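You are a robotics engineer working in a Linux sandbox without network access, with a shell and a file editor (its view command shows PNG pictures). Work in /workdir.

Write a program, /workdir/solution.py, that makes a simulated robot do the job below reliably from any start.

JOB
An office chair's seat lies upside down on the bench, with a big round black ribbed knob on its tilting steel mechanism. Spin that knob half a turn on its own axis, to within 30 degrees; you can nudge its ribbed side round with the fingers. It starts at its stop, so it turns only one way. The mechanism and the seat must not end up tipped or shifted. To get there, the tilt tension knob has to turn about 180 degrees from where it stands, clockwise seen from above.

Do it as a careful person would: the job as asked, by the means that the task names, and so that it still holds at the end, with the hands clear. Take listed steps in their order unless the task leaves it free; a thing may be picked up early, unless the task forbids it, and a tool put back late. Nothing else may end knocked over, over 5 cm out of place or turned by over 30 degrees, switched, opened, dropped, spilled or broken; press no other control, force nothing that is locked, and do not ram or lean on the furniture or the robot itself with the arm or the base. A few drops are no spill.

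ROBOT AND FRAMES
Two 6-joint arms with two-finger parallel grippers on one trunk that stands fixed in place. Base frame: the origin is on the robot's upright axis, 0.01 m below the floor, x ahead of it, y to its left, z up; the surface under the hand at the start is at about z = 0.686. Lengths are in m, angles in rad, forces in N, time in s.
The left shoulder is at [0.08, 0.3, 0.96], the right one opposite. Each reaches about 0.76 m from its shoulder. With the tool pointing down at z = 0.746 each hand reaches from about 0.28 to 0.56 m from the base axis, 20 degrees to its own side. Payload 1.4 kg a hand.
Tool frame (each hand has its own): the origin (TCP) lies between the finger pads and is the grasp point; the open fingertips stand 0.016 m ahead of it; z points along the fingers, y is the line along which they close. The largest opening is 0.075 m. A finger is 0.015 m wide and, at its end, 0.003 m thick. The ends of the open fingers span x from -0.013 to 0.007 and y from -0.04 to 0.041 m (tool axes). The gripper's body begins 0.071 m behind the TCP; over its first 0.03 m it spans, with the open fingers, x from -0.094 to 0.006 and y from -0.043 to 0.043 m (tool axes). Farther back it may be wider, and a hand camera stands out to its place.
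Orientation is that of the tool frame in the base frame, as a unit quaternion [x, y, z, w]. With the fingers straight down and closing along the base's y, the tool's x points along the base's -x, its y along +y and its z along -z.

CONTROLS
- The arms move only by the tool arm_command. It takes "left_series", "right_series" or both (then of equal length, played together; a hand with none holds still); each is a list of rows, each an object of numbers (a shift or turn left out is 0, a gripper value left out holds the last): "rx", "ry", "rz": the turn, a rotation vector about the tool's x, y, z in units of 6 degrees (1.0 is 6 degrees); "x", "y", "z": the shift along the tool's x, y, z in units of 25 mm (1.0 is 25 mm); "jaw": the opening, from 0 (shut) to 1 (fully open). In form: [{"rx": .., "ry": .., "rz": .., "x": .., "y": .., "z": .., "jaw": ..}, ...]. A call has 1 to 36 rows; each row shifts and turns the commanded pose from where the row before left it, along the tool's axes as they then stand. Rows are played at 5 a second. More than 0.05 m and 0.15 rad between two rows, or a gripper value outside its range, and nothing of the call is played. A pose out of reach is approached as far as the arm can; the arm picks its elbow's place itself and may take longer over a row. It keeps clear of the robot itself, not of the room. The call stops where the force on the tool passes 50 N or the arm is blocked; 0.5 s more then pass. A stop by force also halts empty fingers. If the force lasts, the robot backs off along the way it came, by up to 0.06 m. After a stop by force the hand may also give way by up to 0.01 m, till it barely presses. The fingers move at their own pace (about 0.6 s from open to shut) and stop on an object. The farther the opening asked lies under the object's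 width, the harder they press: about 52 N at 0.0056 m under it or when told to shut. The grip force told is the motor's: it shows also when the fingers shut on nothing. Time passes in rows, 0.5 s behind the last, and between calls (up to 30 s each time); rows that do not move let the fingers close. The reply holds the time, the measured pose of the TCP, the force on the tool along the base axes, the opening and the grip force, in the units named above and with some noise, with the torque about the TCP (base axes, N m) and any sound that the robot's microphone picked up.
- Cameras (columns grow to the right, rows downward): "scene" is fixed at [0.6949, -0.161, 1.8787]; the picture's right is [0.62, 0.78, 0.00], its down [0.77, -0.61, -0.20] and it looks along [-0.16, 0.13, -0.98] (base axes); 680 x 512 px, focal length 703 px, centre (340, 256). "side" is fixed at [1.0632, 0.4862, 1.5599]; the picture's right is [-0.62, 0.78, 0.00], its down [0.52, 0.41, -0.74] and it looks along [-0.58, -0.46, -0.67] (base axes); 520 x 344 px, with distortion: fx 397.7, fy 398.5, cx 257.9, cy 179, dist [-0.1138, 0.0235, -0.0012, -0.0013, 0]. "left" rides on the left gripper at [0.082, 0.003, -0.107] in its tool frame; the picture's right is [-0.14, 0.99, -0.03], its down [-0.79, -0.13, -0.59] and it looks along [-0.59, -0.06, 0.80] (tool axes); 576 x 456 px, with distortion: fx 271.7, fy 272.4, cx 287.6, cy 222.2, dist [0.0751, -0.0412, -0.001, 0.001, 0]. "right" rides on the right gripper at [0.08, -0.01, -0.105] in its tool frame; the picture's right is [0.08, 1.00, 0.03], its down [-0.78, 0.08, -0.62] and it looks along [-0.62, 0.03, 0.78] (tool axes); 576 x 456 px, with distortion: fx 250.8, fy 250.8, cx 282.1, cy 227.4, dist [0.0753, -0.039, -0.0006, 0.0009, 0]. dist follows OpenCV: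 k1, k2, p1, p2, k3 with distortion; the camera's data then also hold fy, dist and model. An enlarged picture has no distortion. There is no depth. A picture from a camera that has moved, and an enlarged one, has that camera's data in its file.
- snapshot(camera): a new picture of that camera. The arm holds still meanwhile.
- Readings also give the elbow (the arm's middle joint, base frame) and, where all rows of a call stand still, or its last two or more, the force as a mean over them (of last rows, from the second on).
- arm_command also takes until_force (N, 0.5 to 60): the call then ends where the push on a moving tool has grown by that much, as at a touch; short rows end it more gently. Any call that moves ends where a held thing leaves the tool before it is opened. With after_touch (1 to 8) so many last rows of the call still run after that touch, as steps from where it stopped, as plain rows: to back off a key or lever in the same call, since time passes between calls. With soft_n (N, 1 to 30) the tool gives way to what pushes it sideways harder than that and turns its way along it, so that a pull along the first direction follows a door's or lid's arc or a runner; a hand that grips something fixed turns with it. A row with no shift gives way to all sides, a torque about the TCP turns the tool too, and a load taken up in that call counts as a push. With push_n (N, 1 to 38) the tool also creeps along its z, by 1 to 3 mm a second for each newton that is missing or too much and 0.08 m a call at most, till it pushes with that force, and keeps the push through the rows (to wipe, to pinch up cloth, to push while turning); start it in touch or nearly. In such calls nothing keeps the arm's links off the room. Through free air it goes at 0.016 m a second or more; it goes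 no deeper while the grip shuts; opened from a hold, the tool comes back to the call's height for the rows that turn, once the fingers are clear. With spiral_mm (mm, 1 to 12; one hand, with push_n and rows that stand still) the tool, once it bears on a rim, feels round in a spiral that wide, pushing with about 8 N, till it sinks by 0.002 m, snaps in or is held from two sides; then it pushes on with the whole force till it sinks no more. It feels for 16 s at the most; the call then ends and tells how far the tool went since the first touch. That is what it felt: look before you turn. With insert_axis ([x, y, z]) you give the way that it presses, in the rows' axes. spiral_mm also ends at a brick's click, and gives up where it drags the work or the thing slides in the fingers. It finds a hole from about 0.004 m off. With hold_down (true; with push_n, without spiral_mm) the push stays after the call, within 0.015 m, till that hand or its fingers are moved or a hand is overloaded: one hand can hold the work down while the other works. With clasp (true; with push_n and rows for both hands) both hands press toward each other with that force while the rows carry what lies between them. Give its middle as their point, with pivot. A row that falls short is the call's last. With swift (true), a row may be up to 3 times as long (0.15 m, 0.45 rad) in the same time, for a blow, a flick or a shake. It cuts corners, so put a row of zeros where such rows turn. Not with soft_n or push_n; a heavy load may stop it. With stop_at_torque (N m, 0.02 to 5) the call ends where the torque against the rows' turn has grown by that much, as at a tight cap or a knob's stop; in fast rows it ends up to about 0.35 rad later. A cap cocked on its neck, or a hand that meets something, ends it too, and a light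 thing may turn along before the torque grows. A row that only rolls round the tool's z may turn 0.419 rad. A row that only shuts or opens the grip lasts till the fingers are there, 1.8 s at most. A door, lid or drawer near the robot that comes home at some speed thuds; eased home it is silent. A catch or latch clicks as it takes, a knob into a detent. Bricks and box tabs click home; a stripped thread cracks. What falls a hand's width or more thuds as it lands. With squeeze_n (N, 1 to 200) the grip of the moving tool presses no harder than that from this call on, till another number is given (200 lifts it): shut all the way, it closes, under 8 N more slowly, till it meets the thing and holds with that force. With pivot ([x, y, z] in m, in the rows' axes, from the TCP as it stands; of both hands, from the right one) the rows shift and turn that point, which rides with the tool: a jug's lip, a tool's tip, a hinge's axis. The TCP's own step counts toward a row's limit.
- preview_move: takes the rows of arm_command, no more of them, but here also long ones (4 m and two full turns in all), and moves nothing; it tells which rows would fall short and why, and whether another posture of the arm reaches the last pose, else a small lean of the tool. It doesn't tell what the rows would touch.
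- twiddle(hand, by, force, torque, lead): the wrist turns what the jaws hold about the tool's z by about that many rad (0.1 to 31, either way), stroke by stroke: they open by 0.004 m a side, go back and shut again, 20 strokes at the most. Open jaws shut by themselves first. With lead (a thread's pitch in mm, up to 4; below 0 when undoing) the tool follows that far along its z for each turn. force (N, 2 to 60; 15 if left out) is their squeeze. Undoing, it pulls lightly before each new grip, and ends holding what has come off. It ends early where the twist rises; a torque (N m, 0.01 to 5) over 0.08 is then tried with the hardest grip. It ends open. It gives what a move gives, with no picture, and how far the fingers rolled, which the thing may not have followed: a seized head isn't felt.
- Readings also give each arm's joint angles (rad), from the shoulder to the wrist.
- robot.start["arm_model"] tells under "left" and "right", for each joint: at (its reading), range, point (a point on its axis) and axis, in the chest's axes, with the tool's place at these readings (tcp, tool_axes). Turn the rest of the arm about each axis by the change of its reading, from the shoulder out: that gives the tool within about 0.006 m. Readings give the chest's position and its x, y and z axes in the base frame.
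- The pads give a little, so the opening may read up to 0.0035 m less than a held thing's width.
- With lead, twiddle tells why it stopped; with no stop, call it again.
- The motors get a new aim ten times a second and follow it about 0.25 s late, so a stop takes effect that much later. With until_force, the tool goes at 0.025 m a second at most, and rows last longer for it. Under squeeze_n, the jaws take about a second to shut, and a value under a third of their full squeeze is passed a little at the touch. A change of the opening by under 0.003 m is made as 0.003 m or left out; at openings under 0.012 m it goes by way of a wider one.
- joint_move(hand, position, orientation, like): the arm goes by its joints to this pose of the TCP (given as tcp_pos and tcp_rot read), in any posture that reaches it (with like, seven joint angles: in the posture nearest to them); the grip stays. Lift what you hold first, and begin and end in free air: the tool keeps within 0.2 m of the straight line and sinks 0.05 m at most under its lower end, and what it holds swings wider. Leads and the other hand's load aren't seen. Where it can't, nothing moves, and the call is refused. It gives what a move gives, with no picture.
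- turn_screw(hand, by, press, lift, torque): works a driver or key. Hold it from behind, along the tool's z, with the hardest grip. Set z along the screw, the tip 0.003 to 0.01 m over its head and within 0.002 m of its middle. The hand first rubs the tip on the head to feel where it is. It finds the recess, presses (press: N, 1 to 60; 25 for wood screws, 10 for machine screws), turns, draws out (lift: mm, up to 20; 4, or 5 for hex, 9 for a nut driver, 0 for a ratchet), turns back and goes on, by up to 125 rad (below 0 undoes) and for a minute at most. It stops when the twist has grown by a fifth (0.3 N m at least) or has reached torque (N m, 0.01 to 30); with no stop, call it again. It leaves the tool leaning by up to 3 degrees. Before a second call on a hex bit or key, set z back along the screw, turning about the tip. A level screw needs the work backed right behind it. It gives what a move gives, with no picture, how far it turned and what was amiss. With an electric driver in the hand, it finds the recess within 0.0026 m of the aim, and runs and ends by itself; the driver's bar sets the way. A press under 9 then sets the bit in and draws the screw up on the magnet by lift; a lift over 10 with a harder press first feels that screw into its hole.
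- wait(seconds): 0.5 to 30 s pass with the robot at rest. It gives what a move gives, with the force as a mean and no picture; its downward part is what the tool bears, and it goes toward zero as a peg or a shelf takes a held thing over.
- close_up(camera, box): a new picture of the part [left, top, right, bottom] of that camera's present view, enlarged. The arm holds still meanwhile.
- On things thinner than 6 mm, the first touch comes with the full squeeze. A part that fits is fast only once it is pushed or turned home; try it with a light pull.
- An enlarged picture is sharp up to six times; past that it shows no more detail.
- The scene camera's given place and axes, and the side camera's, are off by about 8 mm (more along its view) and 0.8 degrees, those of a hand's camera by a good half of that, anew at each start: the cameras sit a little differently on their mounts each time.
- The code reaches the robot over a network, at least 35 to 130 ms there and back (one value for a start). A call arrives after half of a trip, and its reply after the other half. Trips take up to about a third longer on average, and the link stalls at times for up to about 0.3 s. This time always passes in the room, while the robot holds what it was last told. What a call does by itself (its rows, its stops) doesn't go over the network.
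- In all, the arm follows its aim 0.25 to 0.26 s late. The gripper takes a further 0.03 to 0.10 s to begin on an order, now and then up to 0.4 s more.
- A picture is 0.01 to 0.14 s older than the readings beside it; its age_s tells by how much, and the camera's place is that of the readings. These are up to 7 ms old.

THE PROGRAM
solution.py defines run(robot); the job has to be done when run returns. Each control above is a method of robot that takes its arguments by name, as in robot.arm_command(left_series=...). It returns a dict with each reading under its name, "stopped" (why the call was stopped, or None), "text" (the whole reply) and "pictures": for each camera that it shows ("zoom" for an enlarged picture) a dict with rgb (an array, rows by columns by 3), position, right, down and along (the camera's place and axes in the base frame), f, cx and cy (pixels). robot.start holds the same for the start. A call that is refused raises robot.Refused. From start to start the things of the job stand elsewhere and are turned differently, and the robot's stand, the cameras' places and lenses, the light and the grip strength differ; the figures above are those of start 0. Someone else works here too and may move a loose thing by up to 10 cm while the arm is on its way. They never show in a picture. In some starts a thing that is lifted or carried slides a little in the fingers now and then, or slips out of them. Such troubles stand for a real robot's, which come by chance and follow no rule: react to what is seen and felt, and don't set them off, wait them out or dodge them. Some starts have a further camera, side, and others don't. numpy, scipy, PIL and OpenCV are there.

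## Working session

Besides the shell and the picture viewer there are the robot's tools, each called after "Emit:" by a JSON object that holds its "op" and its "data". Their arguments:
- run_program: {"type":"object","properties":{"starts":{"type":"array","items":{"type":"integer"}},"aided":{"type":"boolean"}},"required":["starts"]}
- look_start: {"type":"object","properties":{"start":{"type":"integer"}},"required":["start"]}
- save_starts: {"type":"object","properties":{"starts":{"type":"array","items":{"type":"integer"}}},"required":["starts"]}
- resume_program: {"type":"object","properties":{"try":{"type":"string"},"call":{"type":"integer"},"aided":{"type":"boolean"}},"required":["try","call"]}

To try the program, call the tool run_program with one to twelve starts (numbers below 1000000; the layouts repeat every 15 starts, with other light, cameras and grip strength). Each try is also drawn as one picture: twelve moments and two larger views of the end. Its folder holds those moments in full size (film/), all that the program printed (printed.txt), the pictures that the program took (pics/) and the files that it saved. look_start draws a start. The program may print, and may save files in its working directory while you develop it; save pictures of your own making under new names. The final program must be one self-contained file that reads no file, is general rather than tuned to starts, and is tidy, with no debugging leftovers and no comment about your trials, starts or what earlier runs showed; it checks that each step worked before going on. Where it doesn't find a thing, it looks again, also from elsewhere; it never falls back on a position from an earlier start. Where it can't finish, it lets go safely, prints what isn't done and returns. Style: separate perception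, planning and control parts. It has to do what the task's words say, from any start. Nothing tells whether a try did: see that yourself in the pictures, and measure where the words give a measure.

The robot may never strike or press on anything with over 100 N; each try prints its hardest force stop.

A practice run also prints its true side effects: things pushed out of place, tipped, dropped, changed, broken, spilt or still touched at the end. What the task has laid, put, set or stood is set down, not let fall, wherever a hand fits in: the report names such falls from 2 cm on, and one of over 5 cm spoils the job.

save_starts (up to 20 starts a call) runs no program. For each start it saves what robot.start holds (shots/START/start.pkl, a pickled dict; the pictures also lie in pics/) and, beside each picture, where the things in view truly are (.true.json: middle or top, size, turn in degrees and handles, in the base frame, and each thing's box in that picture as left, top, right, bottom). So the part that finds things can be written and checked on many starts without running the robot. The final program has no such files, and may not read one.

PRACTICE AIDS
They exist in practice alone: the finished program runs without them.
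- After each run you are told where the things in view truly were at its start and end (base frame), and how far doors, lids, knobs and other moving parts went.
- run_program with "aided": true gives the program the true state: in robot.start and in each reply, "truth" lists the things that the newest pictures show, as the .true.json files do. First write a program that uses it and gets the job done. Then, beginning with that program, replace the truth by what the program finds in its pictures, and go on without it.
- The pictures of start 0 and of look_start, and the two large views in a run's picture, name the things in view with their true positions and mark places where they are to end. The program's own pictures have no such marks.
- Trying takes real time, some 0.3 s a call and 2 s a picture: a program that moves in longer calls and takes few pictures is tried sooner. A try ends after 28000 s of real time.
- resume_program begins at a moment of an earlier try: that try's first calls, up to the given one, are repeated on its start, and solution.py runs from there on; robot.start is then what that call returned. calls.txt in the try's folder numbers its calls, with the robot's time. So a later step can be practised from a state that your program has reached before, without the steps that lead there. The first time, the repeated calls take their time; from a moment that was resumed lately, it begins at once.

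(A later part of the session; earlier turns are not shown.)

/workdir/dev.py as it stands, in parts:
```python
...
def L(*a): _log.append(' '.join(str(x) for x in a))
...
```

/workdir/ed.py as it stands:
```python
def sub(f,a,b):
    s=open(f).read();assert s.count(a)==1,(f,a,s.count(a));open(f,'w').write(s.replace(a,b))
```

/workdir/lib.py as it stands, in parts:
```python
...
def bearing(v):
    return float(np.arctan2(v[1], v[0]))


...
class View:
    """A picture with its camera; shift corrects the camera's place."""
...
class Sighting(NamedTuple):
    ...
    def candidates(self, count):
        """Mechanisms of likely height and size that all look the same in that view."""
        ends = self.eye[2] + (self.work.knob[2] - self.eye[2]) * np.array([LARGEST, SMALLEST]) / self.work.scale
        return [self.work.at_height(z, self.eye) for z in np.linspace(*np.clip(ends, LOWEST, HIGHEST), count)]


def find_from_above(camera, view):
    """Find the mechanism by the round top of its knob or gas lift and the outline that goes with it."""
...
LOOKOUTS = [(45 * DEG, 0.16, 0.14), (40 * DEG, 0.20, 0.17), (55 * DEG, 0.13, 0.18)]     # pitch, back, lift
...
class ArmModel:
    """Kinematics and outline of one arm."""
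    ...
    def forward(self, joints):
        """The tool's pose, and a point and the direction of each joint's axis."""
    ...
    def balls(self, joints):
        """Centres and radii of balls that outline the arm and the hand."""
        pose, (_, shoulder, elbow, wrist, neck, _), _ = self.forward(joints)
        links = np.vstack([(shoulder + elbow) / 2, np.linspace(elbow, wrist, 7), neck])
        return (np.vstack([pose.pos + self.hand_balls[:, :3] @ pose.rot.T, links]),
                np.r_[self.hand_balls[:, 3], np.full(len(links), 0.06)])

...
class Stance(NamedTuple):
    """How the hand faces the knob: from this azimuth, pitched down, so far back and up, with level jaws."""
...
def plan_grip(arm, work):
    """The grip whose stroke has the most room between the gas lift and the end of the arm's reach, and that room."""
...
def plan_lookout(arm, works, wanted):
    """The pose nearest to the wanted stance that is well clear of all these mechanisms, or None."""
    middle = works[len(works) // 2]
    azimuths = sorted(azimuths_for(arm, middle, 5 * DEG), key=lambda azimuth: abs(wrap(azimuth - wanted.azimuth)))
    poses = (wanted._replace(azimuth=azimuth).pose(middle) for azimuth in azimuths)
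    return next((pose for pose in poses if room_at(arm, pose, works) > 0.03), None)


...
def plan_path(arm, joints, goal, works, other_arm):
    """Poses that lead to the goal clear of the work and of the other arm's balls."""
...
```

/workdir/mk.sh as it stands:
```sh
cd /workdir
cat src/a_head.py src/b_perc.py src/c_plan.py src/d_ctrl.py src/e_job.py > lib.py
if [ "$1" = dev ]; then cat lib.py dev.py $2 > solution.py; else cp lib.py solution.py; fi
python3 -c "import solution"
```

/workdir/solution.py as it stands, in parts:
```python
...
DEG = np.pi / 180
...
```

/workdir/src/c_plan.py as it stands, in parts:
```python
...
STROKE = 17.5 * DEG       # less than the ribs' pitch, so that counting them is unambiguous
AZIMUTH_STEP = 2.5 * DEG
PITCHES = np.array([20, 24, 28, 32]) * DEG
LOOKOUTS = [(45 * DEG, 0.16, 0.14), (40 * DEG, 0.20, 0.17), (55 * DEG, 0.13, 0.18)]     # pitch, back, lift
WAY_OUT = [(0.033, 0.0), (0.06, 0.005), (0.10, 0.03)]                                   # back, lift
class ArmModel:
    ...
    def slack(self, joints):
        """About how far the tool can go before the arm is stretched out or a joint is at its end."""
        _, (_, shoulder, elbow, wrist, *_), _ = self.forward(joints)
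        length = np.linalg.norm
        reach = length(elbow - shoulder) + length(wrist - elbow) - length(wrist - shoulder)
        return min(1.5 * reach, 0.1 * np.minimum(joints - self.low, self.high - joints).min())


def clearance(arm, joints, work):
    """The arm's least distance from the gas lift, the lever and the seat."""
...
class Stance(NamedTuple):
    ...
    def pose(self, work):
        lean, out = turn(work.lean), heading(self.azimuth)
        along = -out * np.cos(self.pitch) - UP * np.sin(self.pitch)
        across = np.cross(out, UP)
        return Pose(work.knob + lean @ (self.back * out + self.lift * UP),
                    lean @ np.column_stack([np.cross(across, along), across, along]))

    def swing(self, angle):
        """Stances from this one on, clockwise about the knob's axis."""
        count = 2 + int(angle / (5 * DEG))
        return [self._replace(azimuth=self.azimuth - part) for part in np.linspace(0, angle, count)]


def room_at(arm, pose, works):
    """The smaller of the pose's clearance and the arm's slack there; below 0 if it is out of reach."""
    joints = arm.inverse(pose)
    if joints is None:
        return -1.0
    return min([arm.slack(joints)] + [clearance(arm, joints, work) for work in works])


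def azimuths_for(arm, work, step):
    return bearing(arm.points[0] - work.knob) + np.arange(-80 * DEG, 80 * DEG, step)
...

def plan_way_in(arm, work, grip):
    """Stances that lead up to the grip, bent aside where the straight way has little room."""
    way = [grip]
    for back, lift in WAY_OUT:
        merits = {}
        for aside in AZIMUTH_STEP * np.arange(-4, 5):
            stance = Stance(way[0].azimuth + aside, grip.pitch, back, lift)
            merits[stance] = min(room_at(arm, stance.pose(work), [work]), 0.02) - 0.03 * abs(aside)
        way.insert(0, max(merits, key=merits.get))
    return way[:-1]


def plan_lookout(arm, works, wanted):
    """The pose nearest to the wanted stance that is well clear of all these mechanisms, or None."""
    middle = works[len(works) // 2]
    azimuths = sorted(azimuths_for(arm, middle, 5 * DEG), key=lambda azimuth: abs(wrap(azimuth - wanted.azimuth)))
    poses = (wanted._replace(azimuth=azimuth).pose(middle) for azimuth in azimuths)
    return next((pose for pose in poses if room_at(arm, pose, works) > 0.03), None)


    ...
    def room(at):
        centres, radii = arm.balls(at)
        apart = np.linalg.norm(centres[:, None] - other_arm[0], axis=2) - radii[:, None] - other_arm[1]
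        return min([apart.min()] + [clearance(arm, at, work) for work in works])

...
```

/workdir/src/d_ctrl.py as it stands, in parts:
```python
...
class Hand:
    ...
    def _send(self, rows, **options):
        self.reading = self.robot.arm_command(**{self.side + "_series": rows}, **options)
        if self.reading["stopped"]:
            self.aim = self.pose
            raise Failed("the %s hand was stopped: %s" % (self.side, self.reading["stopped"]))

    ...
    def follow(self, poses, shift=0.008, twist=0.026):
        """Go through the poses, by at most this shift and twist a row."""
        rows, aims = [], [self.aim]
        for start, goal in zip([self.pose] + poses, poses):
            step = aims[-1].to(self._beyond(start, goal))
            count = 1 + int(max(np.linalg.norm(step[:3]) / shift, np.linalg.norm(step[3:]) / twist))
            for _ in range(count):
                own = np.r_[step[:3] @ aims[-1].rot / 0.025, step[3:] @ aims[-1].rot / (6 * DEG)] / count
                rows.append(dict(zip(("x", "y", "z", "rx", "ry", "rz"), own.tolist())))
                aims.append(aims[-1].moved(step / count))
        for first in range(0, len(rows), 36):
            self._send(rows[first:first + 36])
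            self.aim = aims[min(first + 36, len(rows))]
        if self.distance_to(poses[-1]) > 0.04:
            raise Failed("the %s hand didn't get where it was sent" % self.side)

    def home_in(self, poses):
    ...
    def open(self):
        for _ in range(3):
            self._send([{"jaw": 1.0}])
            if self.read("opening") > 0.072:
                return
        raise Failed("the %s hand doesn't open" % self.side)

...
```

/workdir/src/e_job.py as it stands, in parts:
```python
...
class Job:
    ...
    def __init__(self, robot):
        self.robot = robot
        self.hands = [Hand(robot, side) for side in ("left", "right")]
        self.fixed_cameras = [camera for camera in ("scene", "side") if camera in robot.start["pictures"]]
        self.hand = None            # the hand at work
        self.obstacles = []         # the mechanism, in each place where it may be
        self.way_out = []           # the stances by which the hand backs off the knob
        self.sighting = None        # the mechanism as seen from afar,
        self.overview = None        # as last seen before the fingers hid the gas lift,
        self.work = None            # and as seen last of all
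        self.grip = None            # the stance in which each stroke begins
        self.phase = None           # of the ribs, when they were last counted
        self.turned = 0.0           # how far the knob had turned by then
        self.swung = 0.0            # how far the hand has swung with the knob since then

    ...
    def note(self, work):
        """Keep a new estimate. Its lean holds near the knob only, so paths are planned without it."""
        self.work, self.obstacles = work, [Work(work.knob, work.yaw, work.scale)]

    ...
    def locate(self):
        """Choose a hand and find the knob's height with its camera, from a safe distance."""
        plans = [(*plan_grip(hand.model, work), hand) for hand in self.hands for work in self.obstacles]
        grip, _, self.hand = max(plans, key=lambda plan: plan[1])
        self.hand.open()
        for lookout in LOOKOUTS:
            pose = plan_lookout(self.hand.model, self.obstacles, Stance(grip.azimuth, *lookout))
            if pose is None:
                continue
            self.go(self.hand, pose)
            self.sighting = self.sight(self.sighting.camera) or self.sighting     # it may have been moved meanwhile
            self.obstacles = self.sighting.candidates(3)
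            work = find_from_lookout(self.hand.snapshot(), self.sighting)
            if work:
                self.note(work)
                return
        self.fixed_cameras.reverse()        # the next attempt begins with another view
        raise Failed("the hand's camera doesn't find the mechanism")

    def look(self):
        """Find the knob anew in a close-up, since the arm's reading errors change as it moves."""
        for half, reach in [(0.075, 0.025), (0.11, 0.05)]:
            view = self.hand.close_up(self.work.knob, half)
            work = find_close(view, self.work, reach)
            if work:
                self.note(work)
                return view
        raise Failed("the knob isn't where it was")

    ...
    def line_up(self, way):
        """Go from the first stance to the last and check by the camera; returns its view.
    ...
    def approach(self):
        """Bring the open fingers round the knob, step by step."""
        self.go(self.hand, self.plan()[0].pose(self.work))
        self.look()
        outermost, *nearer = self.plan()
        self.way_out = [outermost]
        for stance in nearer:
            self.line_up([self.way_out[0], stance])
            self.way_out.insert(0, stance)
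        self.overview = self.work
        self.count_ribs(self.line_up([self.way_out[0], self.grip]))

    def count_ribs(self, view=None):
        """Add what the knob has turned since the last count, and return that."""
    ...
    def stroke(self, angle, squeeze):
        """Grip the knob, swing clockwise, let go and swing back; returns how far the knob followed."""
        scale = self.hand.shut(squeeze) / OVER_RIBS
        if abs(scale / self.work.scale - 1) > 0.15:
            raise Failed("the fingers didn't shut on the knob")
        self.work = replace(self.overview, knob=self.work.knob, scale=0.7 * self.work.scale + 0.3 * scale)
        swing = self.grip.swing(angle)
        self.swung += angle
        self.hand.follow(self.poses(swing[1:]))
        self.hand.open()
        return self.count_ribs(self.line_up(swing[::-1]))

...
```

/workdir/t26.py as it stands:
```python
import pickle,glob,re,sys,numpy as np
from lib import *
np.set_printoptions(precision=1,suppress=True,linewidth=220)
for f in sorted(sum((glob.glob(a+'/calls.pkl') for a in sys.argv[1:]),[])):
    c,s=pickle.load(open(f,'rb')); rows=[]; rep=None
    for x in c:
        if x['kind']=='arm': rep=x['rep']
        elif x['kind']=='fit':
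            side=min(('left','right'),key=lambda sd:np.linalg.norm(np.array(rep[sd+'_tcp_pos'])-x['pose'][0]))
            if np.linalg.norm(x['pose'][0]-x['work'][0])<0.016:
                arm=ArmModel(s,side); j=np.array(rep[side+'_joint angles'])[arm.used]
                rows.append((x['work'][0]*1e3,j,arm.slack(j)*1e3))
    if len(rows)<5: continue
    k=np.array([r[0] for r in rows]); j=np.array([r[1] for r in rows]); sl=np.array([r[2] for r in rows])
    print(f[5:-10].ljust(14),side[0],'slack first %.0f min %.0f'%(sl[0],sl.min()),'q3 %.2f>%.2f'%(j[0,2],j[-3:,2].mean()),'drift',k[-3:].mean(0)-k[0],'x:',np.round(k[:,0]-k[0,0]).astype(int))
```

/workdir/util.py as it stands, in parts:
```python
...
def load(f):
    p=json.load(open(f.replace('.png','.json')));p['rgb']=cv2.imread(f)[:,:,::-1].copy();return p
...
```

```bash
cd /workdir && rm -rf src_v19 && cp -r src src_v19 && cat ed.py && python3 - <<'E'
from ed import sub
sub('src/c_plan.py','''        """About how far the tool can go before the arm is stretched out or a joint is at its end."""''',
'''        """About how far the tool can go before the arm is nearly straight or a joint is at its end."""''')
sub('src/c_plan.py','return min(1.5 * reach, ','return min(reach / 2, ')
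sub('src/c_plan.py','''def plan_way_in(arm, work, grip):''','''def plan_next_grip(arm, work, grip):
    """The grip, moved a little round the knob if a newer estimate leaves its stroke short of room."""
    merits = {}
    for aside in np.array([-1.5, 0, 1.5]) * DEG:
        stance = grip._replace(azimuth=grip.azimuth + aside)
        rooms = [room_at(arm, part.pose(work), [work]) for part in stance.swing(STROKE)]
        merits[stance] = min(AMPLE_ROOM, *rooms) - 0.03 * abs(aside)
    return max(merits, key=merits.get)


def plan_way_in(arm, work, grip):''')
sub('src/c_plan.py','[work]), 0.02) - 0.03 * abs(aside)','[work]), AMPLE_ROOM) - 0.03 * abs(aside)')
sub('src/c_plan.py','AZIMUTH_STEP = 2.5 * DEG\n','AZIMUTH_STEP = 2.5 * DEG\nAMPLE_ROOM = 0.02\n')
sub('src/d_ctrl.py','''            self._send(rows[first:first + 36])
''','''            self._send(rows[first:first + 36])
            if "out of reach" in self.reading["text"]:      # the call has ended at that row
                self.aim = self.pose
                break
''')
sub('src/e_job.py','''        self.sighting = None        # the mechanism as seen from afar,
        self.overview = None        # as last seen before the fingers hid the gas lift,
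        self.work = None            # and as seen last of all
''','''        self.sighting = None        # the mechanism as seen from afar
        self.work = None            # the mechanism as seen last
        self.lean = None            # its lean, as seen before the fingers were round the knob
''')
sub('src/e_job.py','''        """Find the knob anew in a close-up, since the arm's reading errors change as it moves."""
''','''        """Find the knob anew in a close-up, since the arm's reading errors change as it moves.

        Near the knob a finger hides the gas lift, which tells the yaw, so there the yaw is kept.
        """
''')
sub('src/e_job.py','''            if work:
                self.note(work)
                return view
''','''            if work:
                self.note(replace(work, yaw=self.work.yaw) if self.way_out else work)
                return view
''')
sub('src/e_job.py','        self.overview = self.work\n','        self.lean = self.work.lean\n')
sub('src/e_job.py','replace(self.overview, knob=self.work.knob, scale=','replace(self.work, lean=self.lean, scale=')
sub('src/e_job.py','''        self.hand.open()
        return self.count_ribs(self.line_up(swing[::-1]))
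''','''        self.hand.open()
        self.grip = plan_next_grip(self.hand.model, self.work, self.grip)
        self.way_out = plan_way_in(self.hand.model, self.work, self.grip)[::-1]
        return self.count_ribs(self.line_up(swing[:0:-1] + [self.grip]))
''')
E
tail -c 200 src/b_perc.py | cat -A | tail -3; head -3 src/c_plan.py | cat -A | cut -c1-60; sh mk.sh; diff final_v19.py solution.py; ls shots | wc -l; cat t20.py | head -50
```

```text
def sub(f,a,b):
    s=open(f).read();assert s.count(a)==1,(f,a,s.count(a));open(f,'w').write(s.replace(a,b))
 * np.exp(1j * RIBS * angles), weights=window)$
    clarity = abs(wave) / np.sqrt(np.average(relief ** 2, weights=window) / 2 + 1e-12)$
    return np.angle(wave) / RIBS if clarity > GOOD_RIBS else None$
$
# ==========================================================
$
444a445
> AMPLE_ROOM = 0.02
508c509
<         """About how far the tool can go before the arm is stretched out or a joint is at its end."""
---
>         """About how far the tool can go before the arm is nearly straight or a joint is at its end."""
512c513
<         return min(1.5 * reach, 0.1 * np.minimum(joints - self.low, self.high - joints).min())
---
>         return min(reach / 2, 0.1 * np.minimum(joints - self.low, self.high - joints).min())
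575a577,586
> def plan_next_grip(arm, work, grip):
>     """The grip, moved a little round the knob if a newer estimate leaves its stroke short of room."""
>     merits = {}
>     for aside in np.array([-1.5, 0, 1.5]) * DEG:
>         stance = grip._replace(azimuth=grip.azimuth + aside)
>         rooms = [room_at(arm, part.pose(work), [work]) for part in stance.swing(STROKE)]
>         merits[stance] = min(AMPLE_ROOM, *rooms) - 0.03 * abs(aside)
>     return max(merits, key=merits.get)
> 
> 
583c594
<             merits[stance] = min(room_at(arm, stance.pose(work), [work]), 0.02) - 0.03 * abs(aside)
---
>             merits[stance] = min(room_at(arm, stance.pose(work), [work]), AMPLE_ROOM) - 0.03 * abs(aside)
687a699,701
>             if "out of reach" in self.reading["text"]:      # the call has ended at that row
>                 self.aim = self.pose
>                 break
751,753c765,767
<         self.sighting = None        # the mechanism as seen from afar,
<         self.overview = None        # as last seen before the fingers hid the gas lift,
<         self.work = None            # and as seen last of all
---
>         self.sighting = None        # the mechanism as seen from afar
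>         self.work = None            # the mechanism as seen last
>         self.lean = None            # its lean, as seen before the fingers were round the knob
821c835,838
<         """Find the knob anew in a close-up, since the arm's reading errors change as it moves."""
---
>         """Find the knob anew in a close-up, since the arm's reading errors change as it moves.
> 
>         Near the knob a finger hides the gas lift, which tells the yaw, so there the yaw is kept.
>         """
826c843
<                 self.note(work)
---
>                 self.note(replace(work, yaw=self.work.yaw) if self.way_out else work)
864c881
<         self.overview = self.work
---
>         self.lean = self.work.lean
884c901
<         self.work = replace(self.overview, knob=self.work.knob, scale=0.7 * self.work.scale + 0.3 * scale)
---
>         self.work = replace(self.work, lean=self.lean, scale=0.7 * self.work.scale + 0.3 * scale)
889c906,908
<         return self.count_ribs(self.line_up(swing[::-1]))
---
>         self.grip = plan_next_grip(self.hand.model, self.work, self.grip)
>         self.way_out = plan_way_in(self.hand.model, self.work, self.grip)[::-1]
>         return self.count_ribs(self.line_up(swing[:0:-1] + [self.grip]))
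80
import lib
from lib import *
from util import load
import pickle,glob,sys
_fm=lib.fit_mechanism;S=[]
def fm(*a): r=_fm(*a);S.append(r.score);return r
lib.fit_mechanism=fm;lib.GOOD_CLOSE=0
def one(run):
    calls,start=pickle.load(open(f'{run}/calls.pkl','rb'));fits=[c for c in calls if c['kind']=='fit']
    fs=sorted(glob.glob(f'{run}/pics/*zoom.png'))
    if len(fs)!=len(fits) or len(fs)<8: return run+' skip'
    w=Work(*fits[0]['work']);S.clear();A=[];B=[]
    for f,fn in zip(fits,fs):
        p=load(fn);v=View(p,f['eye']-np.array(p['position']));P=Pose(*f['pose']);o=Work(*f['work'])
        for c in hand_blocks(): v.block(P.pos+c@P.rot.T)
        w=find_close(v,replace(w,scale=o.scale),.025)
        out=-heading(bearing(P.rot[:,2]));M=np.array([out,np.cross(out,UP)])
        A.append(np.r_[M@o.lean,o.yaw]/DEG);B.append(np.r_[M@w.lean,w.yaw]/DEG)
    A=np.array(A);B=np.array(B)
    d=lambda A:np.abs(A-A[1]).max(0).round(1)
    return '%s n%d old min %.2f dev %s | new min %.2f dev %s'%(run[5:],len(fs),min(f['score'] for f in fits),d(A),min(S),d(B))
if __name__=='__main__':
    from multiprocessing import Pool
    cv2.setNumThreads(1)
    print('\n'.join(Pool(2).map(one,sorted(sum([glob.glob(a) for a in sys.argv[1:]],[])))))
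```

```bash
cd /workdir && echo >> src/b_perc.py && sh mk.sh && nproc && cat > t29.py <<'E'
import pickle,glob,re,sys,os,numpy as np, lib
from lib import *
from multiprocessing import Pool
cv2.setNumThreads(1)
def reach(arm,j):
    _, (_, s, e, w, *_), _ = arm.forward(j); n=np.linalg.norm
    return n(e-s)+n(w-e)-n(w-s)
def one(n):
    s=pickle.load(open(f'shots/{n}/start.pkl','rb')); cf=f'/tmp/sight{n}.pkl'
    if not os.path.exists(cf): pickle.dump(find_from_above('scene',View(s['pictures']['scene'])),open(cf,'wb'))
    sg=pickle.load(open(cf,'rb')); obs=sg.candidates(3); arms=[ArmModel(s,x) for x in ('left','right')]
    out='%2d %3d '%(n%15,n)
    for k in (1.5,.5):
        ArmModel.slack=lambda self,j: min(k*reach(self,j),0.1*np.minimum(j-self.low,self.high-j).min())
        g,room,arm=max([(*plan_grip(a,w),a) for a in arms for w in obs],key=lambda p:p[1]); other=[a for a in arms if a is not arm][0]
        out+='| %s az %.0f room %.0f look'%(arm.side[0],g.azimuth/DEG%360,room*1e3)
        for lo in LOOKOUTS:
            p=plan_lookout(arm,obs,Stance(g.azimuth,*lo))
            out+=' None' if p is None else ' %.0f'%(bearing(-p.rot[:,2])/DEG%360)
            if p is not None and lo is LOOKOUTS[0]:
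                try: plan_path(arm,arm.rest,p,obs,other.balls(other.rest))
                except Failed: out+='(nopath)'
    return out
with Pool(2) as p: print('\n'.join(sorted(p.map(one,range(30)))))
E
timeout 560 python3 t29.py; sh mk.sh dev
```

```text
2
 0   0 | r az 270 room 27 look 250 245 235| r az 262 room 23 look 240 245 None
 0  15 | r az 270 room 27 look 252 247 237| r az 270 room 27 look 247 247 None
 1   1 | r az 263 room 19 look 247 247 None| r az 260 room 16 look 237 242 None
 1  16 | r az 261 room 17 look 252 252 None| r az 261 room 17 look 242 242 None
 2   2 | r az 243 room 21 look 238 243 None| r az 233 room 16 look 223 233 None
 2  17 | r az 251 room 26 look 236 241 None| r az 241 room 21 look 221 231 None
 3   3 | r az 259 room 31 look 238 233 None| r az 252 room 27 look 228 228 None
 3  18 | r az 265 room 35 look 238 233 None| r az 257 room 34 look 228 228 None
 4   4 | r az 248 room 26 look 238 243 None| r az 238 room 20 look 228 233 None
 4  19 | r az 249 room 26 look 239 239 None| r az 239 room 20 look 229 234 None
 5   5 | r az 265 room 14 look 261 261 241| r az 265 room 14 look 251 251 None
 5  20 | r az 264 room 17 look 257 257 237| r az 264 room 17 look 247 252 None
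 6   6 | r az 260 room 14 look 250 250 None| r az 255 room 10 look 240 245 None
 6  21 | r az 267 room 15 look 262 262 242| r az 267 room 15 look 252 252 None
 7   7 | l az 130 room 57 look 129 129 139| l az 146 room 43 look 144 144 None
 7  22 | l az 120 room 62 look 119 119 124| l az 140 room 52 look 139 139 None
 8   8 | r az 258 room 31 look 238 243 None| r az 248 room 24 look 228 233 None
 8  23 | r az 247 room 17 look 232 237 None| r az 240 room 13 look 217 227 None
 9   9 | r az 244 room 22 look 230 235 None| r az 234 room 17 look 210 225 None
 9  24 | r az 246 room 17 look 231 236 None| r az 241 room 14 look 211 226 None
10  10 | r az 258 room 27 look 234 239 None| r az 248 room 21 look 219 229 None
10  25 | r az 249 room 22 look 238 238 None| r az 239 room 17 look 223 233 None
11  11 | r az 282 room 26 look 255 250 250| r az 272 room 21 look 255 250 245
11  26 | r az 284 room 29 look 258 253 253| r az 279 room 24 look 258 253 248
12  12 | r az 268 room 20 look 248 253 None| r az 263 room 16 look 238 243 None
12  27 | r az 267 room 16 look 257 257 242| r az 267 room 16 look 247 252 None
13  13 | r az 259 room 15 look 253 248 238| r az 259 room 15 look 243 243 None
13  28 | r az 259 room 15 look 249 249 239| r az 259 room 15 look 244 244 None
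14  14 | r az 258 room 29 look 242 242 None| r az 248 room 25 look 232 232 None
14  29 | r az 264 room 33 look 241 241 None| r az 254 room 29 look 231 231 None
```

Emit:
{"op": "run_program", "data": {"starts": [541,666,316,9,2,13], "aided": true}}

```text
start 541: the program ran to its end; ended at 166 s after 83 calls; force stops 0; side effects: none; picture: runs/023_start541/film.png
truly, at the start (base frame, m): tilt tension knob middle [0.614, -0.027, 0.794], turned to 0.0 degrees (shut 0.0, open 720.0); chair seat middle [0.567, 0.001, 0.686], turned 60.0 degrees; gas lift outer tube middle [0.542, 0.015, 1.011], slid to -0.0 (shut 0.0, open 0.093); gas lift middle [0.542, 0.015, 0.841], turned 44.0 degrees; machine screw middle [0.543, -0.077, 0.72], turned -130.0 degrees; tilt housing middle [0.578, -0.006, 0.744], turned to -0.0 degrees (shut 0.0, open 10.0); chair tilt mechanism middle [0.562, 0.003, 0.734], turned 60.0 degrees
truly, at the end (base frame, m): tilt tension knob middle [0.613, -0.027, 0.793], turned to 178.8 degrees (shut 0.0, open 720.0); chair seat middle [0.567, 0.001, 0.686], turned 60.0 degrees; gas lift outer tube middle [0.542, 0.014, 1.011], slid to -0.0 (shut 0.0, open 0.093); gas lift middle [0.542, 0.014, 0.841], turned 44.0 degrees; tilt housing middle [0.577, -0.006, 0.744], turned to -0.0 degrees (shut 0.0, open 10.0); chair tilt mechanism middle [0.561, 0.003, 0.734], turned 60.0 degrees
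truly, parts that move: tilt tension knob turns from 0 (shut) to 720 (open) degrees: 0 at the start, 0 to 178.8 on the way, 178.8 at the end; gas lift outer tube slides from 0 (shut) to 93 (open) mm: -0 at the start, -0 to -0 on the way, -0 at the end; tilt housing turns from 0 (shut) to 10 (open) degrees: -0 at the start, -0 to -0 on the way, -0 at the end; seat height lever turns from 0 (shut) to 9 (open) degrees: -0 at the start, -0 to -0 on the way, -0 at the end
The knob is turned by 178 degrees clockwise. The mechanism stayed in place.

start 666: the program ran to its end; ended at 149 s after 73 calls; force stops 0; side effects: none; picture: runs/023_start666/film.png
truly, at the start (base frame, m): tilt tension knob middle [0.581, 0.108, 0.79], turned to 0.0 degrees (shut 0.0, open 720.0); chair seat middle [0.531, 0.13, 0.682], turned 66.0 degrees; gas lift outer tube middle [0.506, 0.141, 1.005], slid to -0.0 (shut 0.0, open 0.093); left-hand loop armrest middle [0.521, -0.352, 0.695], turned -108.0 degrees; right-hand loop armrest middle [0.491, -0.387, 0.682], turned -111.0 degrees; machine screw middle [0.498, -0.325, 0.646], turned -142.0 degrees; machine screw middle [0.493, -0.347, 0.646], turned 106.0 degrees; machine screw middle [0.478, -0.382, 0.646], turned 76.0 degrees; small trim screw middle [0.478, -0.41, 0.644], turned 5.0 degrees; small trim screw middle [0.537, -0.324, 0.644], turned -85.0 degrees; machine screw middle [0.522, -0.378, 0.646], turned 133.0 degrees; gas lift middle [0.506, 0.141, 0.837], turned 50.0 degrees; small trim screw middle [0.505, -0.423, 0.644], turned 75.0 degrees; tilt housing middle [0.543, 0.124, 0.74], turned to -0.0 degrees (shut 0.0, open 10.0); blue rag middle [0.246, -0.564, 0.645], its own corners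 [[0.255, -0.67, 0.645], [0.349, -0.558, 0.645], [0.239, -0.462, 0.646], [0.145, -0.574, 0.645]], 100% lying open; chair tilt mechanism middle [0.527, 0.132, 0.73], turned 66.0 degrees
truly, at the end (base frame, m): tilt tension knob middle [0.581, 0.107, 0.789], turned to 181.1 degrees (shut 0.0, open 720.0); chair seat middle [0.531, 0.13, 0.682], turned 66.0 degrees; gas lift outer tube middle [0.506, 0.141, 1.005], slid to -0.0 (shut 0.0, open 0.093); gas lift middle [0.506, 0.141, 0.837], turned 50.0 degrees; tilt housing middle [0.543, 0.124, 0.74], turned to -0.0 degrees (shut 0.0, open 10.0); chair tilt mechanism middle [0.526, 0.132, 0.73], turned 66.0 degrees; machine screw middle [0.516, 0.051, 0.716], turned -125.0 degrees; seat height lever middle [0.589, 0.316, 0.754], turned to -0.0 degrees (shut 0.0, open 9.0)
truly, parts that move: tilt tension knob turns from 0 (shut) to 720 (open) degrees: 0 at the start, 0 to 181.1 on the way, 181.1 at the end; gas lift outer tube slides from 0 (shut) to 93 (open) mm: -0 at the start, -0 to -0 on the way, -0 at the end; tilt housing turns from 0 (shut) to 10 (open) degrees: -0 at the start, -0 to -0 on the way, -0 at the end; seat height lever turns from 0 (shut) to 9 (open) degrees: -0 at the start, -0 to -0 on the way, -0 at the end
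The knob is turned by 180 degrees clockwise. The mechanism stayed in place.

start 316: the program ran to its end; ended at 164 s after 78 calls; force stops 0; side effects: none; picture: runs/023_start316/film.png
truly, at the start (base frame, m): tilt tension knob middle [0.614, -0.026, 0.794], turned to 0.0 degrees (shut 0.0, open 720.0); chair seat middle [0.567, 0.001, 0.686], turned 60.0 degrees; gas lift outer tube middle [0.542, 0.015, 1.011], slid to -0.0 (shut 0.0, open 0.093); gas lift middle [0.542, 0.015, 0.841], turned 44.0 degrees; machine screw middle [0.543, -0.077, 0.72], turned -130.0 degrees; tilt housing middle [0.578, -0.006, 0.744], turned to -0.0 degrees (shut 0.0, open 10.0); chair tilt mechanism middle [0.562, 0.003, 0.734], turned 60.0 degrees
truly, at the end (base frame, m): tilt tension knob middle [0.614, -0.027, 0.793], turned to 180.1 degrees (shut 0.0, open 720.0); chair seat middle [0.567, 0.001, 0.686], turned 60.0 degrees; gas lift outer tube middle [0.543, 0.015, 1.011], slid to -0.0 (shut 0.0, open 0.093); gas lift middle [0.543, 0.015, 0.841], turned 44.0 degrees; tilt housing middle [0.578, -0.006, 0.744], turned to -0.0 degrees (shut 0.0, open 10.0); chair tilt mechanism middle [0.562, 0.003, 0.734], turned 60.0 degrees; machine screw middle [0.543, -0.076, 0.72], turned -130.0 degrees
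truly, parts that move: tilt tension knob turns from 0 (shut) to 720 (open) degrees: 0 at the start, 0 to 180.1 on the way, 180.1 at the end; gas lift outer tube slides from 0 (shut) to 93 (open) mm: -0 at the start, -0 to -0 on the way, -0 at the end; tilt housing turns from 0 (shut) to 10 (open) degrees: -0 at the start, -0 to -0 on the way, -0 at the end; seat height lever turns from 0 (shut) to 9 (open) degrees: -0 at the start, -0 to -0 on the way, -0 at the end
The knob is turned by 179 degrees clockwise. The mechanism stayed in place.

start 9: the program ran to its end; ended at 166 s after 73 calls; force stops 0; side effects: none; picture: runs/023_start9/film.png
truly, at the start (base frame, m): tilt tension knob middle [0.668, 0.009, 0.914], turned to 0.0 degrees (shut 0.0, open 720.0); chair seat middle [0.615, 0.043, 0.79], turned 58.0 degrees; left-hand loop armrest middle [0.527, -0.504, 0.806], turned -116.0 degrees; machine screw middle [0.505, -0.469, 0.749], turned -150.0 degrees; machine screw middle [0.496, -0.494, 0.749], turned 98.0 degrees; machine screw middle [0.473, -0.531, 0.749], turned 68.0 degrees; right-hand loop armrest middle [0.487, -0.539, 0.791], turned -119.0 degrees; machine screw middle [0.52, -0.53, 0.749], turned -12.0 degrees; seat height lever middle [0.71, 0.245, 0.873], turned to -0.0 degrees (shut 0.0, open 9.0); machine screw middle [0.585, -0.046, 0.829], turned -146.0 degrees; gas lift middle [0.588, 0.059, 0.968], turned 42.0 degrees; chair tilt mechanism middle [0.61, 0.046, 0.845], turned 58.0 degrees; tilt housing middle [0.628, 0.034, 0.857], turned to -0.0 degrees (shut 0.0, open 10.0); long cross-head screwdriver middle [0.783, 0.073, 0.837], turned 134.0 degrees; gas lift outer tube middle [0.588, 0.059, 1.161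], slid to -0.0 (shut 0.0, open 0.107); machine screw middle [0.742, 0.027, 0.835], turned 58.0 degrees
truly, at the end (base frame, m): tilt tension knob middle [0.668, 0.009, 0.913], turned to 176.2 degrees (shut 0.0, open 720.0); chair seat middle [0.615, 0.043, 0.79], turned 58.0 degrees; seat height lever middle [0.711, 0.245, 0.873], turned to -0.0 degrees (shut 0.0, open 9.0); gas lift middle [0.588, 0.059, 0.968], turned 42.0 degrees; chair tilt mechanism middle [0.61, 0.045, 0.845], turned 58.0 degrees; tilt housing middle [0.628, 0.034, 0.857], turned to -0.0 degrees (shut 0.0, open 10.0); long cross-head screwdriver middle [0.783, 0.073, 0.837], turned 134.0 degrees; machine screw middle [0.585, -0.046, 0.829], turned -146.0 degrees; left-hand loop armrest middle [0.527, -0.504, 0.806], turned -116.0 degrees; gas lift outer tube middle [0.588, 0.059, 1.161], slid to -0.0 (shut 0.0, open 0.107); machine screw middle [0.505, -0.469, 0.749], turned -150.0 degrees; machine screw middle [0.496, -0.494, 0.749], turned 98.0 degrees; right-hand loop armrest middle [0.487, -0.539, 0.791], turned -119.0 degrees; machine screw middle [0.742, 0.027, 0.835], turned 58.0 degrees; machine screw middle [0.473, -0.531, 0.749], turned 68.0 degrees
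truly, parts that move: tilt tension knob turns from 0 (shut) to 720 (open) degrees: 0 at the start, 0 to 176.2 on the way, 176.2 at the end; seat height lever turns from 0 (shut) to 9 (open) degrees: -0 at the start, -0 to -0 on the way, -0 at the end; tilt housing turns from 0 (shut) to 10 (open) degrees: -0 at the start, -0 to -0 on the way, -0 at the end; gas lift outer tube slides from 0 (shut) to 107 (open) mm: -0 at the start, -0 to -0 on the way, -0 at the end
The knob is turned by 176 degrees clockwise. The mechanism stayed in place.

start 2: the program ran to its end; ended at 158 s after 73 calls; force stops 0; side effects: none; picture: runs/023_start2/film.png
truly, at the start (base frame, m): tilt tension knob middle [0.67, 0.019, 0.887], turned to 0.0 degrees (shut 0.0, open 720.0); chair seat middle [0.62, 0.052, 0.768], turned 57.0 degrees; left-hand loop armrest middle [0.53, -0.474, 0.783], turned -117.0 degrees; machine screw middle [0.51, -0.44, 0.729], turned -150.0 degrees; machine screw middle [0.5, -0.464, 0.729], turned 98.0 degrees; machine screw middle [0.478, -0.5, 0.729], turned 68.0 degrees; right-hand loop armrest middle [0.492, -0.507, 0.768], turned -119.0 degrees; machine screw middle [0.523, -0.499, 0.729], turned -12.0 degrees; gas lift middle [0.594, 0.068, 0.939], turned 41.0 degrees; seat height lever middle [0.714, 0.246, 0.847], turned to -0.0 degrees (shut 0.0, open 9.0); machine screw middle [0.59, -0.033, 0.806], turned -141.0 degrees; chair tilt mechanism middle [0.615, 0.055, 0.821], turned 57.0 degrees; tilt housing middle [0.632, 0.044, 0.832], turned to -0.0 degrees (shut 0.0, open 10.0); gas lift outer tube middle [0.594, 0.068, 1.125], slid to -0.0 (shut 0.0, open 0.103); long cross-head screwdriver middle [0.782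, 0.079, 0.813], turned 133.0 degrees; blue rag middle [0.195, -0.66, 0.727], its own corners [[0.187, -0.777, 0.727], [0.308, -0.67, 0.727], [0.204, -0.548, 0.728], [0.083, -0.655, 0.727]], 100% lying open
truly, at the end (base frame, m): tilt tension knob middle [0.67, 0.019, 0.886], turned to 183.9 degrees (shut 0.0, open 720.0); chair seat middle [0.62, 0.052, 0.768], turned 57.0 degrees; gas lift middle [0.594, 0.068, 0.939], turned 41.0 degrees; seat height lever middle [0.714, 0.245, 0.847], turned to -0.0 degrees (shut 0.0, open 9.0); chair tilt mechanism middle [0.615, 0.054, 0.821], turned 57.0 degrees; tilt housing middle [0.632, 0.043, 0.832], turned to -0.0 degrees (shut 0.0, open 10.0); gas lift outer tube middle [0.594, 0.068, 1.125], slid to -0.0 (shut 0.0, open 0.103); machine screw middle [0.59, -0.033, 0.806], turned -141.0 degrees; long cross-head screwdriver middle [0.782, 0.079, 0.813], turned 133.0 degrees; left-hand loop armrest middle [0.53, -0.474, 0.783], turned -117.0 degrees; machine screw middle [0.51, -0.44, 0.729], turned -150.0 degrees; right-hand loop armrest middle [0.492, -0.507, 0.768], turned -119.0 degrees; machine screw middle [0.5, -0.464, 0.729], turned 98.0 degrees; machine screw middle [0.742, 0.035, 0.811], turned 57.0 degrees; machine screw middle [0.478, -0.5, 0.729], turned 68.0 degrees
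truly, parts that move: tilt tension knob turns from 0 (shut) to 720 (open) degrees: 0 at the start, 0 to 183.9 on the way, 183.9 at the end; seat height lever turns from 0 (shut) to 9 (open) degrees: -0 at the start, -0 to -0 on the way, -0 at the end; tilt housing turns from 0 (shut) to 10 (open) degrees: -0 at the start, -0 to -0 on the way, -0 at the end; gas lift outer tube slides from 0 (shut) to 103 (open) mm: -0 at the start, -0 to -0 on the way, -0 at the end
The knob is turned by 184 degrees clockwise. The mechanism stayed in place.

start 13: the program ran to its end; ended at 163 s after 73 calls; force stops 0; side effects: none; picture: runs/023_start13/film.png
truly, at the start (base frame, m): tilt tension knob middle [0.628, -0.062, 0.801], turned to 0.0 degrees (shut 0.0, open 720.0); chair seat middle [0.582, -0.033, 0.693], turned 58.0 degrees; gas lift outer tube middle [0.558, -0.019, 1.019], slid to -0.0 (shut 0.0, open 0.094); gas lift middle [0.558, -0.019, 0.849], turned 42.0 degrees; machine screw middle [0.556, -0.11, 0.727], turned -132.0 degrees; tilt housing middle [0.593, -0.04, 0.752], turned to -0.0 degrees (shut 0.0, open 10.0)
truly, at the end (base frame, m): tilt tension knob middle [0.627, -0.063, 0.801], turned to 181.5 degrees (shut 0.0, open 720.0); chair seat middle [0.582, -0.033, 0.693], turned 58.0 degrees; gas lift outer tube middle [0.558, -0.019, 1.019], slid to -0.0 (shut 0.0, open 0.094); gas lift middle [0.558, -0.019, 0.849], turned 42.0 degrees
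truly, parts that move: tilt tension knob turns from 0 (shut) to 720 (open) degrees: 0 at the start, 0 to 181.5 on the way, 181.5 at the end; gas lift outer tube slides from 0 (shut) to 94 (open) mm: -0 at the start, -0 to -0 on the way, -0 at the end; tilt housing turns from 0 (shut) to 10 (open) degrees: -0 at the start, -0 to -0 on the way, -0 at the end; seat height lever turns from 0 (shut) to 9 (open) degrees: -0 at the start, -0 to -0 on the way, -0 at the end
The knob is turned by 182 degrees clockwise. The mechanism stayed in place.
```

```bash
cd /workdir && python3 t26.py 'runs/023*'; python3 summ2.py 'runs/023*'; python3 - <<'E'
from ed import sub
sub('src/c_plan.py','''def room_at(arm, pose, works):
    """The smaller of the pose's clearance and the arm's slack there; below 0 if it is out of reach."""''','''def room_at(arm, pose, works, margin=0.0):
    """The smaller of the arm's slack at the pose and its clearance beyond the margin; below 0 out of reach."""''')
sub('src/c_plan.py','[clearance(arm, joints, work) for work in works])\n\n\ndef azimuths_for','[clearance(arm, joints, work) - margin for work in works])\n\n\ndef azimuths_for')
sub('src/c_plan.py','room_at(arm, pose, works) > 0.03','room_at(arm, pose, works, margin=0.02) > 0.011')
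E
sh mk.sh; sed -i 's/for k in (1.5,.5)/for k in (.5,)/' t29.py; timeout 500 python3 t29.py
cat > faults3.py <<'E'

_sl = ArmModel.slack
def _slack(self, joints):
    _, (_, s, e, w, *_), _ = self.forward(joints); n = np.linalg.norm
    return min(_K[0] * (n(e - s) + n(w - e) - n(w - s)), 0.1 * np.minimum(joints - self.low, self.high - joints).min())
_K = [0.5]
ArmModel.slack = _slack
_pg2 = plan_grip
def plan_grip(arm, work):
    _K[0] = 3; r = _pg2(arm, work); _K[0] = 0.5; return r
_png = plan_next_grip
def plan_next_grip(arm, work, grip):
    if work.knob[1] < 0: return grip          # layout 1: stay stretched; layout 6: adapt
    r = _png(arm, work, grip); L('    next grip az %.1f' % (r.azimuth / DEG % 360)); return r
E
sh mk.sh dev faults3.py
```

```text
023_start13    r slack first 26 min 24 q3 1.15>1.13 drift [ 1.2 -0.9  0.1] x: [0 2 2 1 2 1 1 1 2 1 1 1]
023_start2     r slack first 14 min 10 q3 0.90>0.85 drift [ 2.7 -1.9  0.3] x: [0 2 2 3 3 2 3 5 3 3 3 3]
023_start316   r slack first 12 min 9 q3 0.85>0.88 drift [ 0.6  0.1 -0.1] x: [0 2 3 1 0 0 0 0 1 1 1 1 0]
023_start541   r slack first 15 min 11 q3 0.93>0.85 drift [ 2.8 -1.8 -0.4] x: [0 2 3 4 4 4 3 4 3 3 3 3 3 3]
023_start666   r slack first 16 min 12 q3 0.94>0.89 drift [3.1 1.9 0.3] x: [0 3 3 3 3 3 3 3 3 3 3 3]
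023_start9     r slack first 12 min 9 q3 0.85>0.82 drift [ 3.3 -2.2  0.9] x: [0 1 2 2 2 3 3 3 4 3 4 3]
023_start2    n11 calls53 open/s 58.3±0.3 grip 18 Tz 0.14/0.24 F 13 s 0.993>0.999 err [ 2.6  0.2 -0.2] [3.1 2.4 1.5] look ['0.47'] close 0.52 ribs 0.72
023_start9    n11 calls53 open/s 58.2±0.5 grip 17 Tz 0.15/0.25 F 15 s 1.000>1.002 err [ 2.4  0.1 -0.3] [3.6 1.1 1.3] look ['0.46'] close 0.48 ribs 0.70
023_start13   n11 calls53 open/s 58.5±0.4 grip 21 Tz 0.11/0.20 F 10 s 0.997>1.004 err [ 2.6  0.4 -0.9] [2.1 2.1 2. ] look ['0.46'] close 0.57 ribs 0.69
023_start316  n12 calls57 open/s 58.4±0.4 grip 20 Tz 0.13/0.26 F 8 s 0.983>1.003 err [ 2.9  0.1 -1.2] [3.1 1.5 2.6] look ['0.46'] close 0.50 ribs 0.56
023_start541  n13 calls61 open/s 58.4±0.5 grip 20 Tz 0.11/0.23 F 8 s 0.980>1.002 err [ 2.9  0.5 -1. ] [1.9 3.6 2.6] look ['0.41'] close 0.46 ribs 0.61
023_start666  n11 calls53 open/s 58.5±0.4 grip 20 Tz 0.11/0.21 F 11 s 0.972>1.005 err [ 3.  -0.1 -0.9] [2.8 1.6 2.5] look ['0.43'] close 0.56 ribs 0.69
 0   0 | r az 262 room 23 look 250 250 235
 0  15 | r az 270 room 27 look 252 252 242
 1   1 | r az 260 room 16 look 247 247 None
 1  16 | r az 261 room 17 look 252 252 None
 2   2 | r az 233 room 16 look 233 233 None
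 2  17 | r az 241 room 21 look 236 241 None
 3   3 | r az 252 room 27 look 238 238 None
 3  18 | r az 257 room 34 look 238 238 None
 4   4 | r az 238 room 20 look 238 238 None
 4  19 | r az 239 room 20 look 239 239 None
 5   5 | r az 265 room 14 look 261 261 241
 5  20 | r az 264 room 17 look 257 257 None
 6   6 | r az 255 room 10 look 250 250 None
 6  21 | r az 267 room 15 look 257 262 242
 7   7 | l az 146 room 43 look 144 144 144
 7  22 | l az 140 room 52 look 139 139 139
 8   8 | r az 248 room 24 look 238 243 None
 8  23 | r az 240 room 13 look 232 237 None
 9   9 | r az 234 room 17 look 230 235 None
 9  24 | r az 241 room 14 look 231 236 None
10  10 | r az 248 room 21 look 234 239 None
10  25 | r az 239 room 17 look 238 238 None
11  11 | r az 272 room 21 look 260 255 255
11  26 | r az 279 room 24 look 263 258 258
12  12 | r az 263 room 16 look 248 253 None
12  27 | r az 267 room 16 look 257 257 242
13  13 | r az 259 room 15 look 253 248 238
13  28 | r az 259 room 15 look 249 249 234
14  14 | r az 248 room 25 look 242 242 None
14  29 | r az 254 room 29 look 241 241 None
```

Emit:
{"op": "run_program", "data": {"starts": [541,666,586], "aided": true}}

```text
start 541: the program ran to its end; ended at 332 s after 193 calls; force stops 0; side effects: none; picture: runs/024_start541/film.png
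truly, at the start (base frame, m): tilt tension knob middle [0.614, -0.027, 0.794], turned to 0.0 degrees (shut 0.0, open 720.0); chair seat middle [0.567, 0.001, 0.686], turned 60.0 degrees; gas lift outer tube middle [0.542, 0.015, 1.011], slid to -0.0 (shut 0.0, open 0.093); gas lift middle [0.542, 0.015, 0.841], turned 44.0 degrees; machine screw middle [0.543, -0.077, 0.72], turned -130.0 degrees; tilt housing middle [0.578, -0.006, 0.744], turned to -0.0 degrees (shut 0.0, open 10.0); chair tilt mechanism middle [0.562, 0.003, 0.734], turned 60.0 degrees
truly, at the end (base frame, m): tilt tension knob middle [0.616, -0.027, 0.793], turned to 178.1 degrees (shut 0.0, open 720.0); chair seat middle [0.567, 0.001, 0.686], turned 60.0 degrees; gas lift outer tube middle [0.545, 0.015, 1.011], slid to -0.0 (shut 0.0, open 0.093); gas lift middle [0.545, 0.015, 0.841], turned 43.0 degrees; tilt housing middle [0.58, -0.006, 0.744], turned to -0.0 degrees (shut 0.0, open 10.0)
truly, parts that move: tilt tension knob turns from 0 (shut) to 720 (open) degrees: 0 at the start, 0 to 178.1 on the way, 178.1 at the end; gas lift outer tube slides from 0 (shut) to 93 (open) mm: -0 at the start, -0 to -0 on the way, -0 at the end; tilt housing turns from 0 (shut) to 10 (open) degrees: -0 at the start, -0 to -0 on the way, -0 at the end; seat height lever turns from 0 (shut) to 9 (open) degrees: -0 at the start, -0 to -0 on the way, -0 at the end
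Attempt 1 ended: the hand can't be lined up with the knob.
The knob is turned by 176 degrees clockwise. The mechanism stayed in place.

start 666: the program ran to its end; ended at 172 s after 88 calls; force stops 0; side effects: none; picture: runs/024_start666/film.png
truly, at the start (base frame, m): tilt tension knob middle [0.581, 0.108, 0.79], turned to 0.0 degrees (shut 0.0, open 720.0); chair seat middle [0.531, 0.13, 0.682], turned 66.0 degrees; gas lift outer tube middle [0.506, 0.141, 1.005], slid to -0.0 (shut 0.0, open 0.093); left-hand loop armrest middle [0.521, -0.352, 0.695], turned -108.0 degrees; right-hand loop armrest middle [0.491, -0.387, 0.682], turned -111.0 degrees; machine screw middle [0.498, -0.325, 0.646], turned -142.0 degrees; machine screw middle [0.493, -0.347, 0.646], turned 106.0 degrees; machine screw middle [0.478, -0.382, 0.646], turned 76.0 degrees; small trim screw middle [0.478, -0.41, 0.644], turned 5.0 degrees; small trim screw middle [0.537, -0.324, 0.644], turned -85.0 degrees; machine screw middle [0.522, -0.378, 0.646], turned 133.0 degrees; gas lift middle [0.506, 0.141, 0.837], turned 50.0 degrees; small trim screw middle [0.505, -0.423, 0.644], turned 75.0 degrees; tilt housing middle [0.543, 0.124, 0.74], turned to -0.0 degrees (shut 0.0, open 10.0); blue rag middle [0.246, -0.564, 0.645], its own corners [[0.255, -0.67, 0.645], [0.349, -0.558, 0.645], [0.239, -0.462, 0.646], [0.145, -0.574, 0.645]], 100% lying open; chair tilt mechanism middle [0.527, 0.132, 0.73], turned 66.0 degrees
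truly, at the end (base frame, m): tilt tension knob middle [0.581, 0.107, 0.789], turned to 181.7 degrees (shut 0.0, open 720.0); chair seat middle [0.531, 0.13, 0.682], turned 66.0 degrees; gas lift outer tube middle [0.506, 0.141, 1.005], slid to -0.0 (shut 0.0, open 0.093); gas lift middle [0.506, 0.141, 0.837], turned 50.0 degrees; tilt housing middle [0.543, 0.124, 0.74], turned to -0.0 degrees (shut 0.0, open 10.0); chair tilt mechanism middle [0.526, 0.132, 0.73], turned 66.0 degrees; machine screw middle [0.516, 0.051, 0.716], turned -125.0 degrees; seat height lever middle [0.59, 0.316, 0.754], turned to -0.0 degrees (shut 0.0, open 9.0)
truly, parts that move: tilt tension knob turns from 0 (shut) to 720 (open) degrees: 0 at the start, 0 to 181.7 on the way, 181.7 at the end; gas lift outer tube slides from 0 (shut) to 93 (open) mm: -0 at the start, -0 to -0 on the way, -0 at the end; tilt housing turns from 0 (shut) to 10 (open) degrees: -0 at the start, -0 to -0 on the way, -0 at the end; seat height lever turns from 0 (shut) to 9 (open) degrees: -0 at the start, -0 to -0 on the way, -0 at the end
The knob is turned by 180 degrees clockwise. The mechanism stayed in place.

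start 586: the program ran to its end; ended at 212 s after 108 calls; force stops 0; side effects: none; picture: runs/024_start586/film.png
truly, at the start (base frame, m): tilt tension knob middle [0.614, -0.026, 0.794], turned to 0.0 degrees (shut 0.0, open 720.0); chair seat middle [0.567, 0.001, 0.686], turned 60.0 degrees; gas lift outer tube middle [0.542, 0.015, 1.011], slid to -0.0 (shut 0.0, open 0.093); gas lift middle [0.542, 0.015, 0.841], turned 44.0 degrees; machine screw middle [0.543, -0.077, 0.72], turned -130.0 degrees; tilt housing middle [0.578, -0.006, 0.744], turned to -0.0 degrees (shut 0.0, open 10.0); chair tilt mechanism middle [0.562, 0.003, 0.734], turned 60.0 degrees; seat height lever middle [0.643, 0.182, 0.758], turned to -0.0 degrees (shut 0.0, open 9.0)
truly, at the end (base frame, m): tilt tension knob middle [0.616, -0.026, 0.793], turned to 178.5 degrees (shut 0.0, open 720.0); chair seat middle [0.567, 0.002, 0.686], turned 60.0 degrees; gas lift outer tube middle [0.545, 0.015, 1.011], slid to -0.0 (shut 0.0, open 0.093); gas lift middle [0.545, 0.015, 0.841], turned 44.0 degrees; tilt housing middle [0.58, -0.005, 0.744], turned to -0.0 degrees (shut 0.0, open 10.0); chair tilt mechanism middle [0.564, 0.004, 0.734], turned 60.0 degrees; seat height lever middle [0.645, 0.182, 0.758], turned to -0.0 degrees (shut 0.0, open 9.0)
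truly, parts that move: tilt tension knob turns from 0 (shut) to 720 (open) degrees: 0 at the start, 0 to 178.5 on the way, 178.5 at the end; gas lift outer tube slides from 0 (shut) to 93 (open) mm: -0 at the start, -0 to -0 on the way, -0 at the end; tilt housing turns from 0 (shut) to 10 (open) degrees: -0 at the start, -0 to -0 on the way, -0 at the end; seat height lever turns from 0 (shut) to 9 (open) degrees: -0 at the start, -0 to -0 on the way, -0 at the end
The knob is turned by 176 degrees clockwise. The mechanism stayed in place.
```

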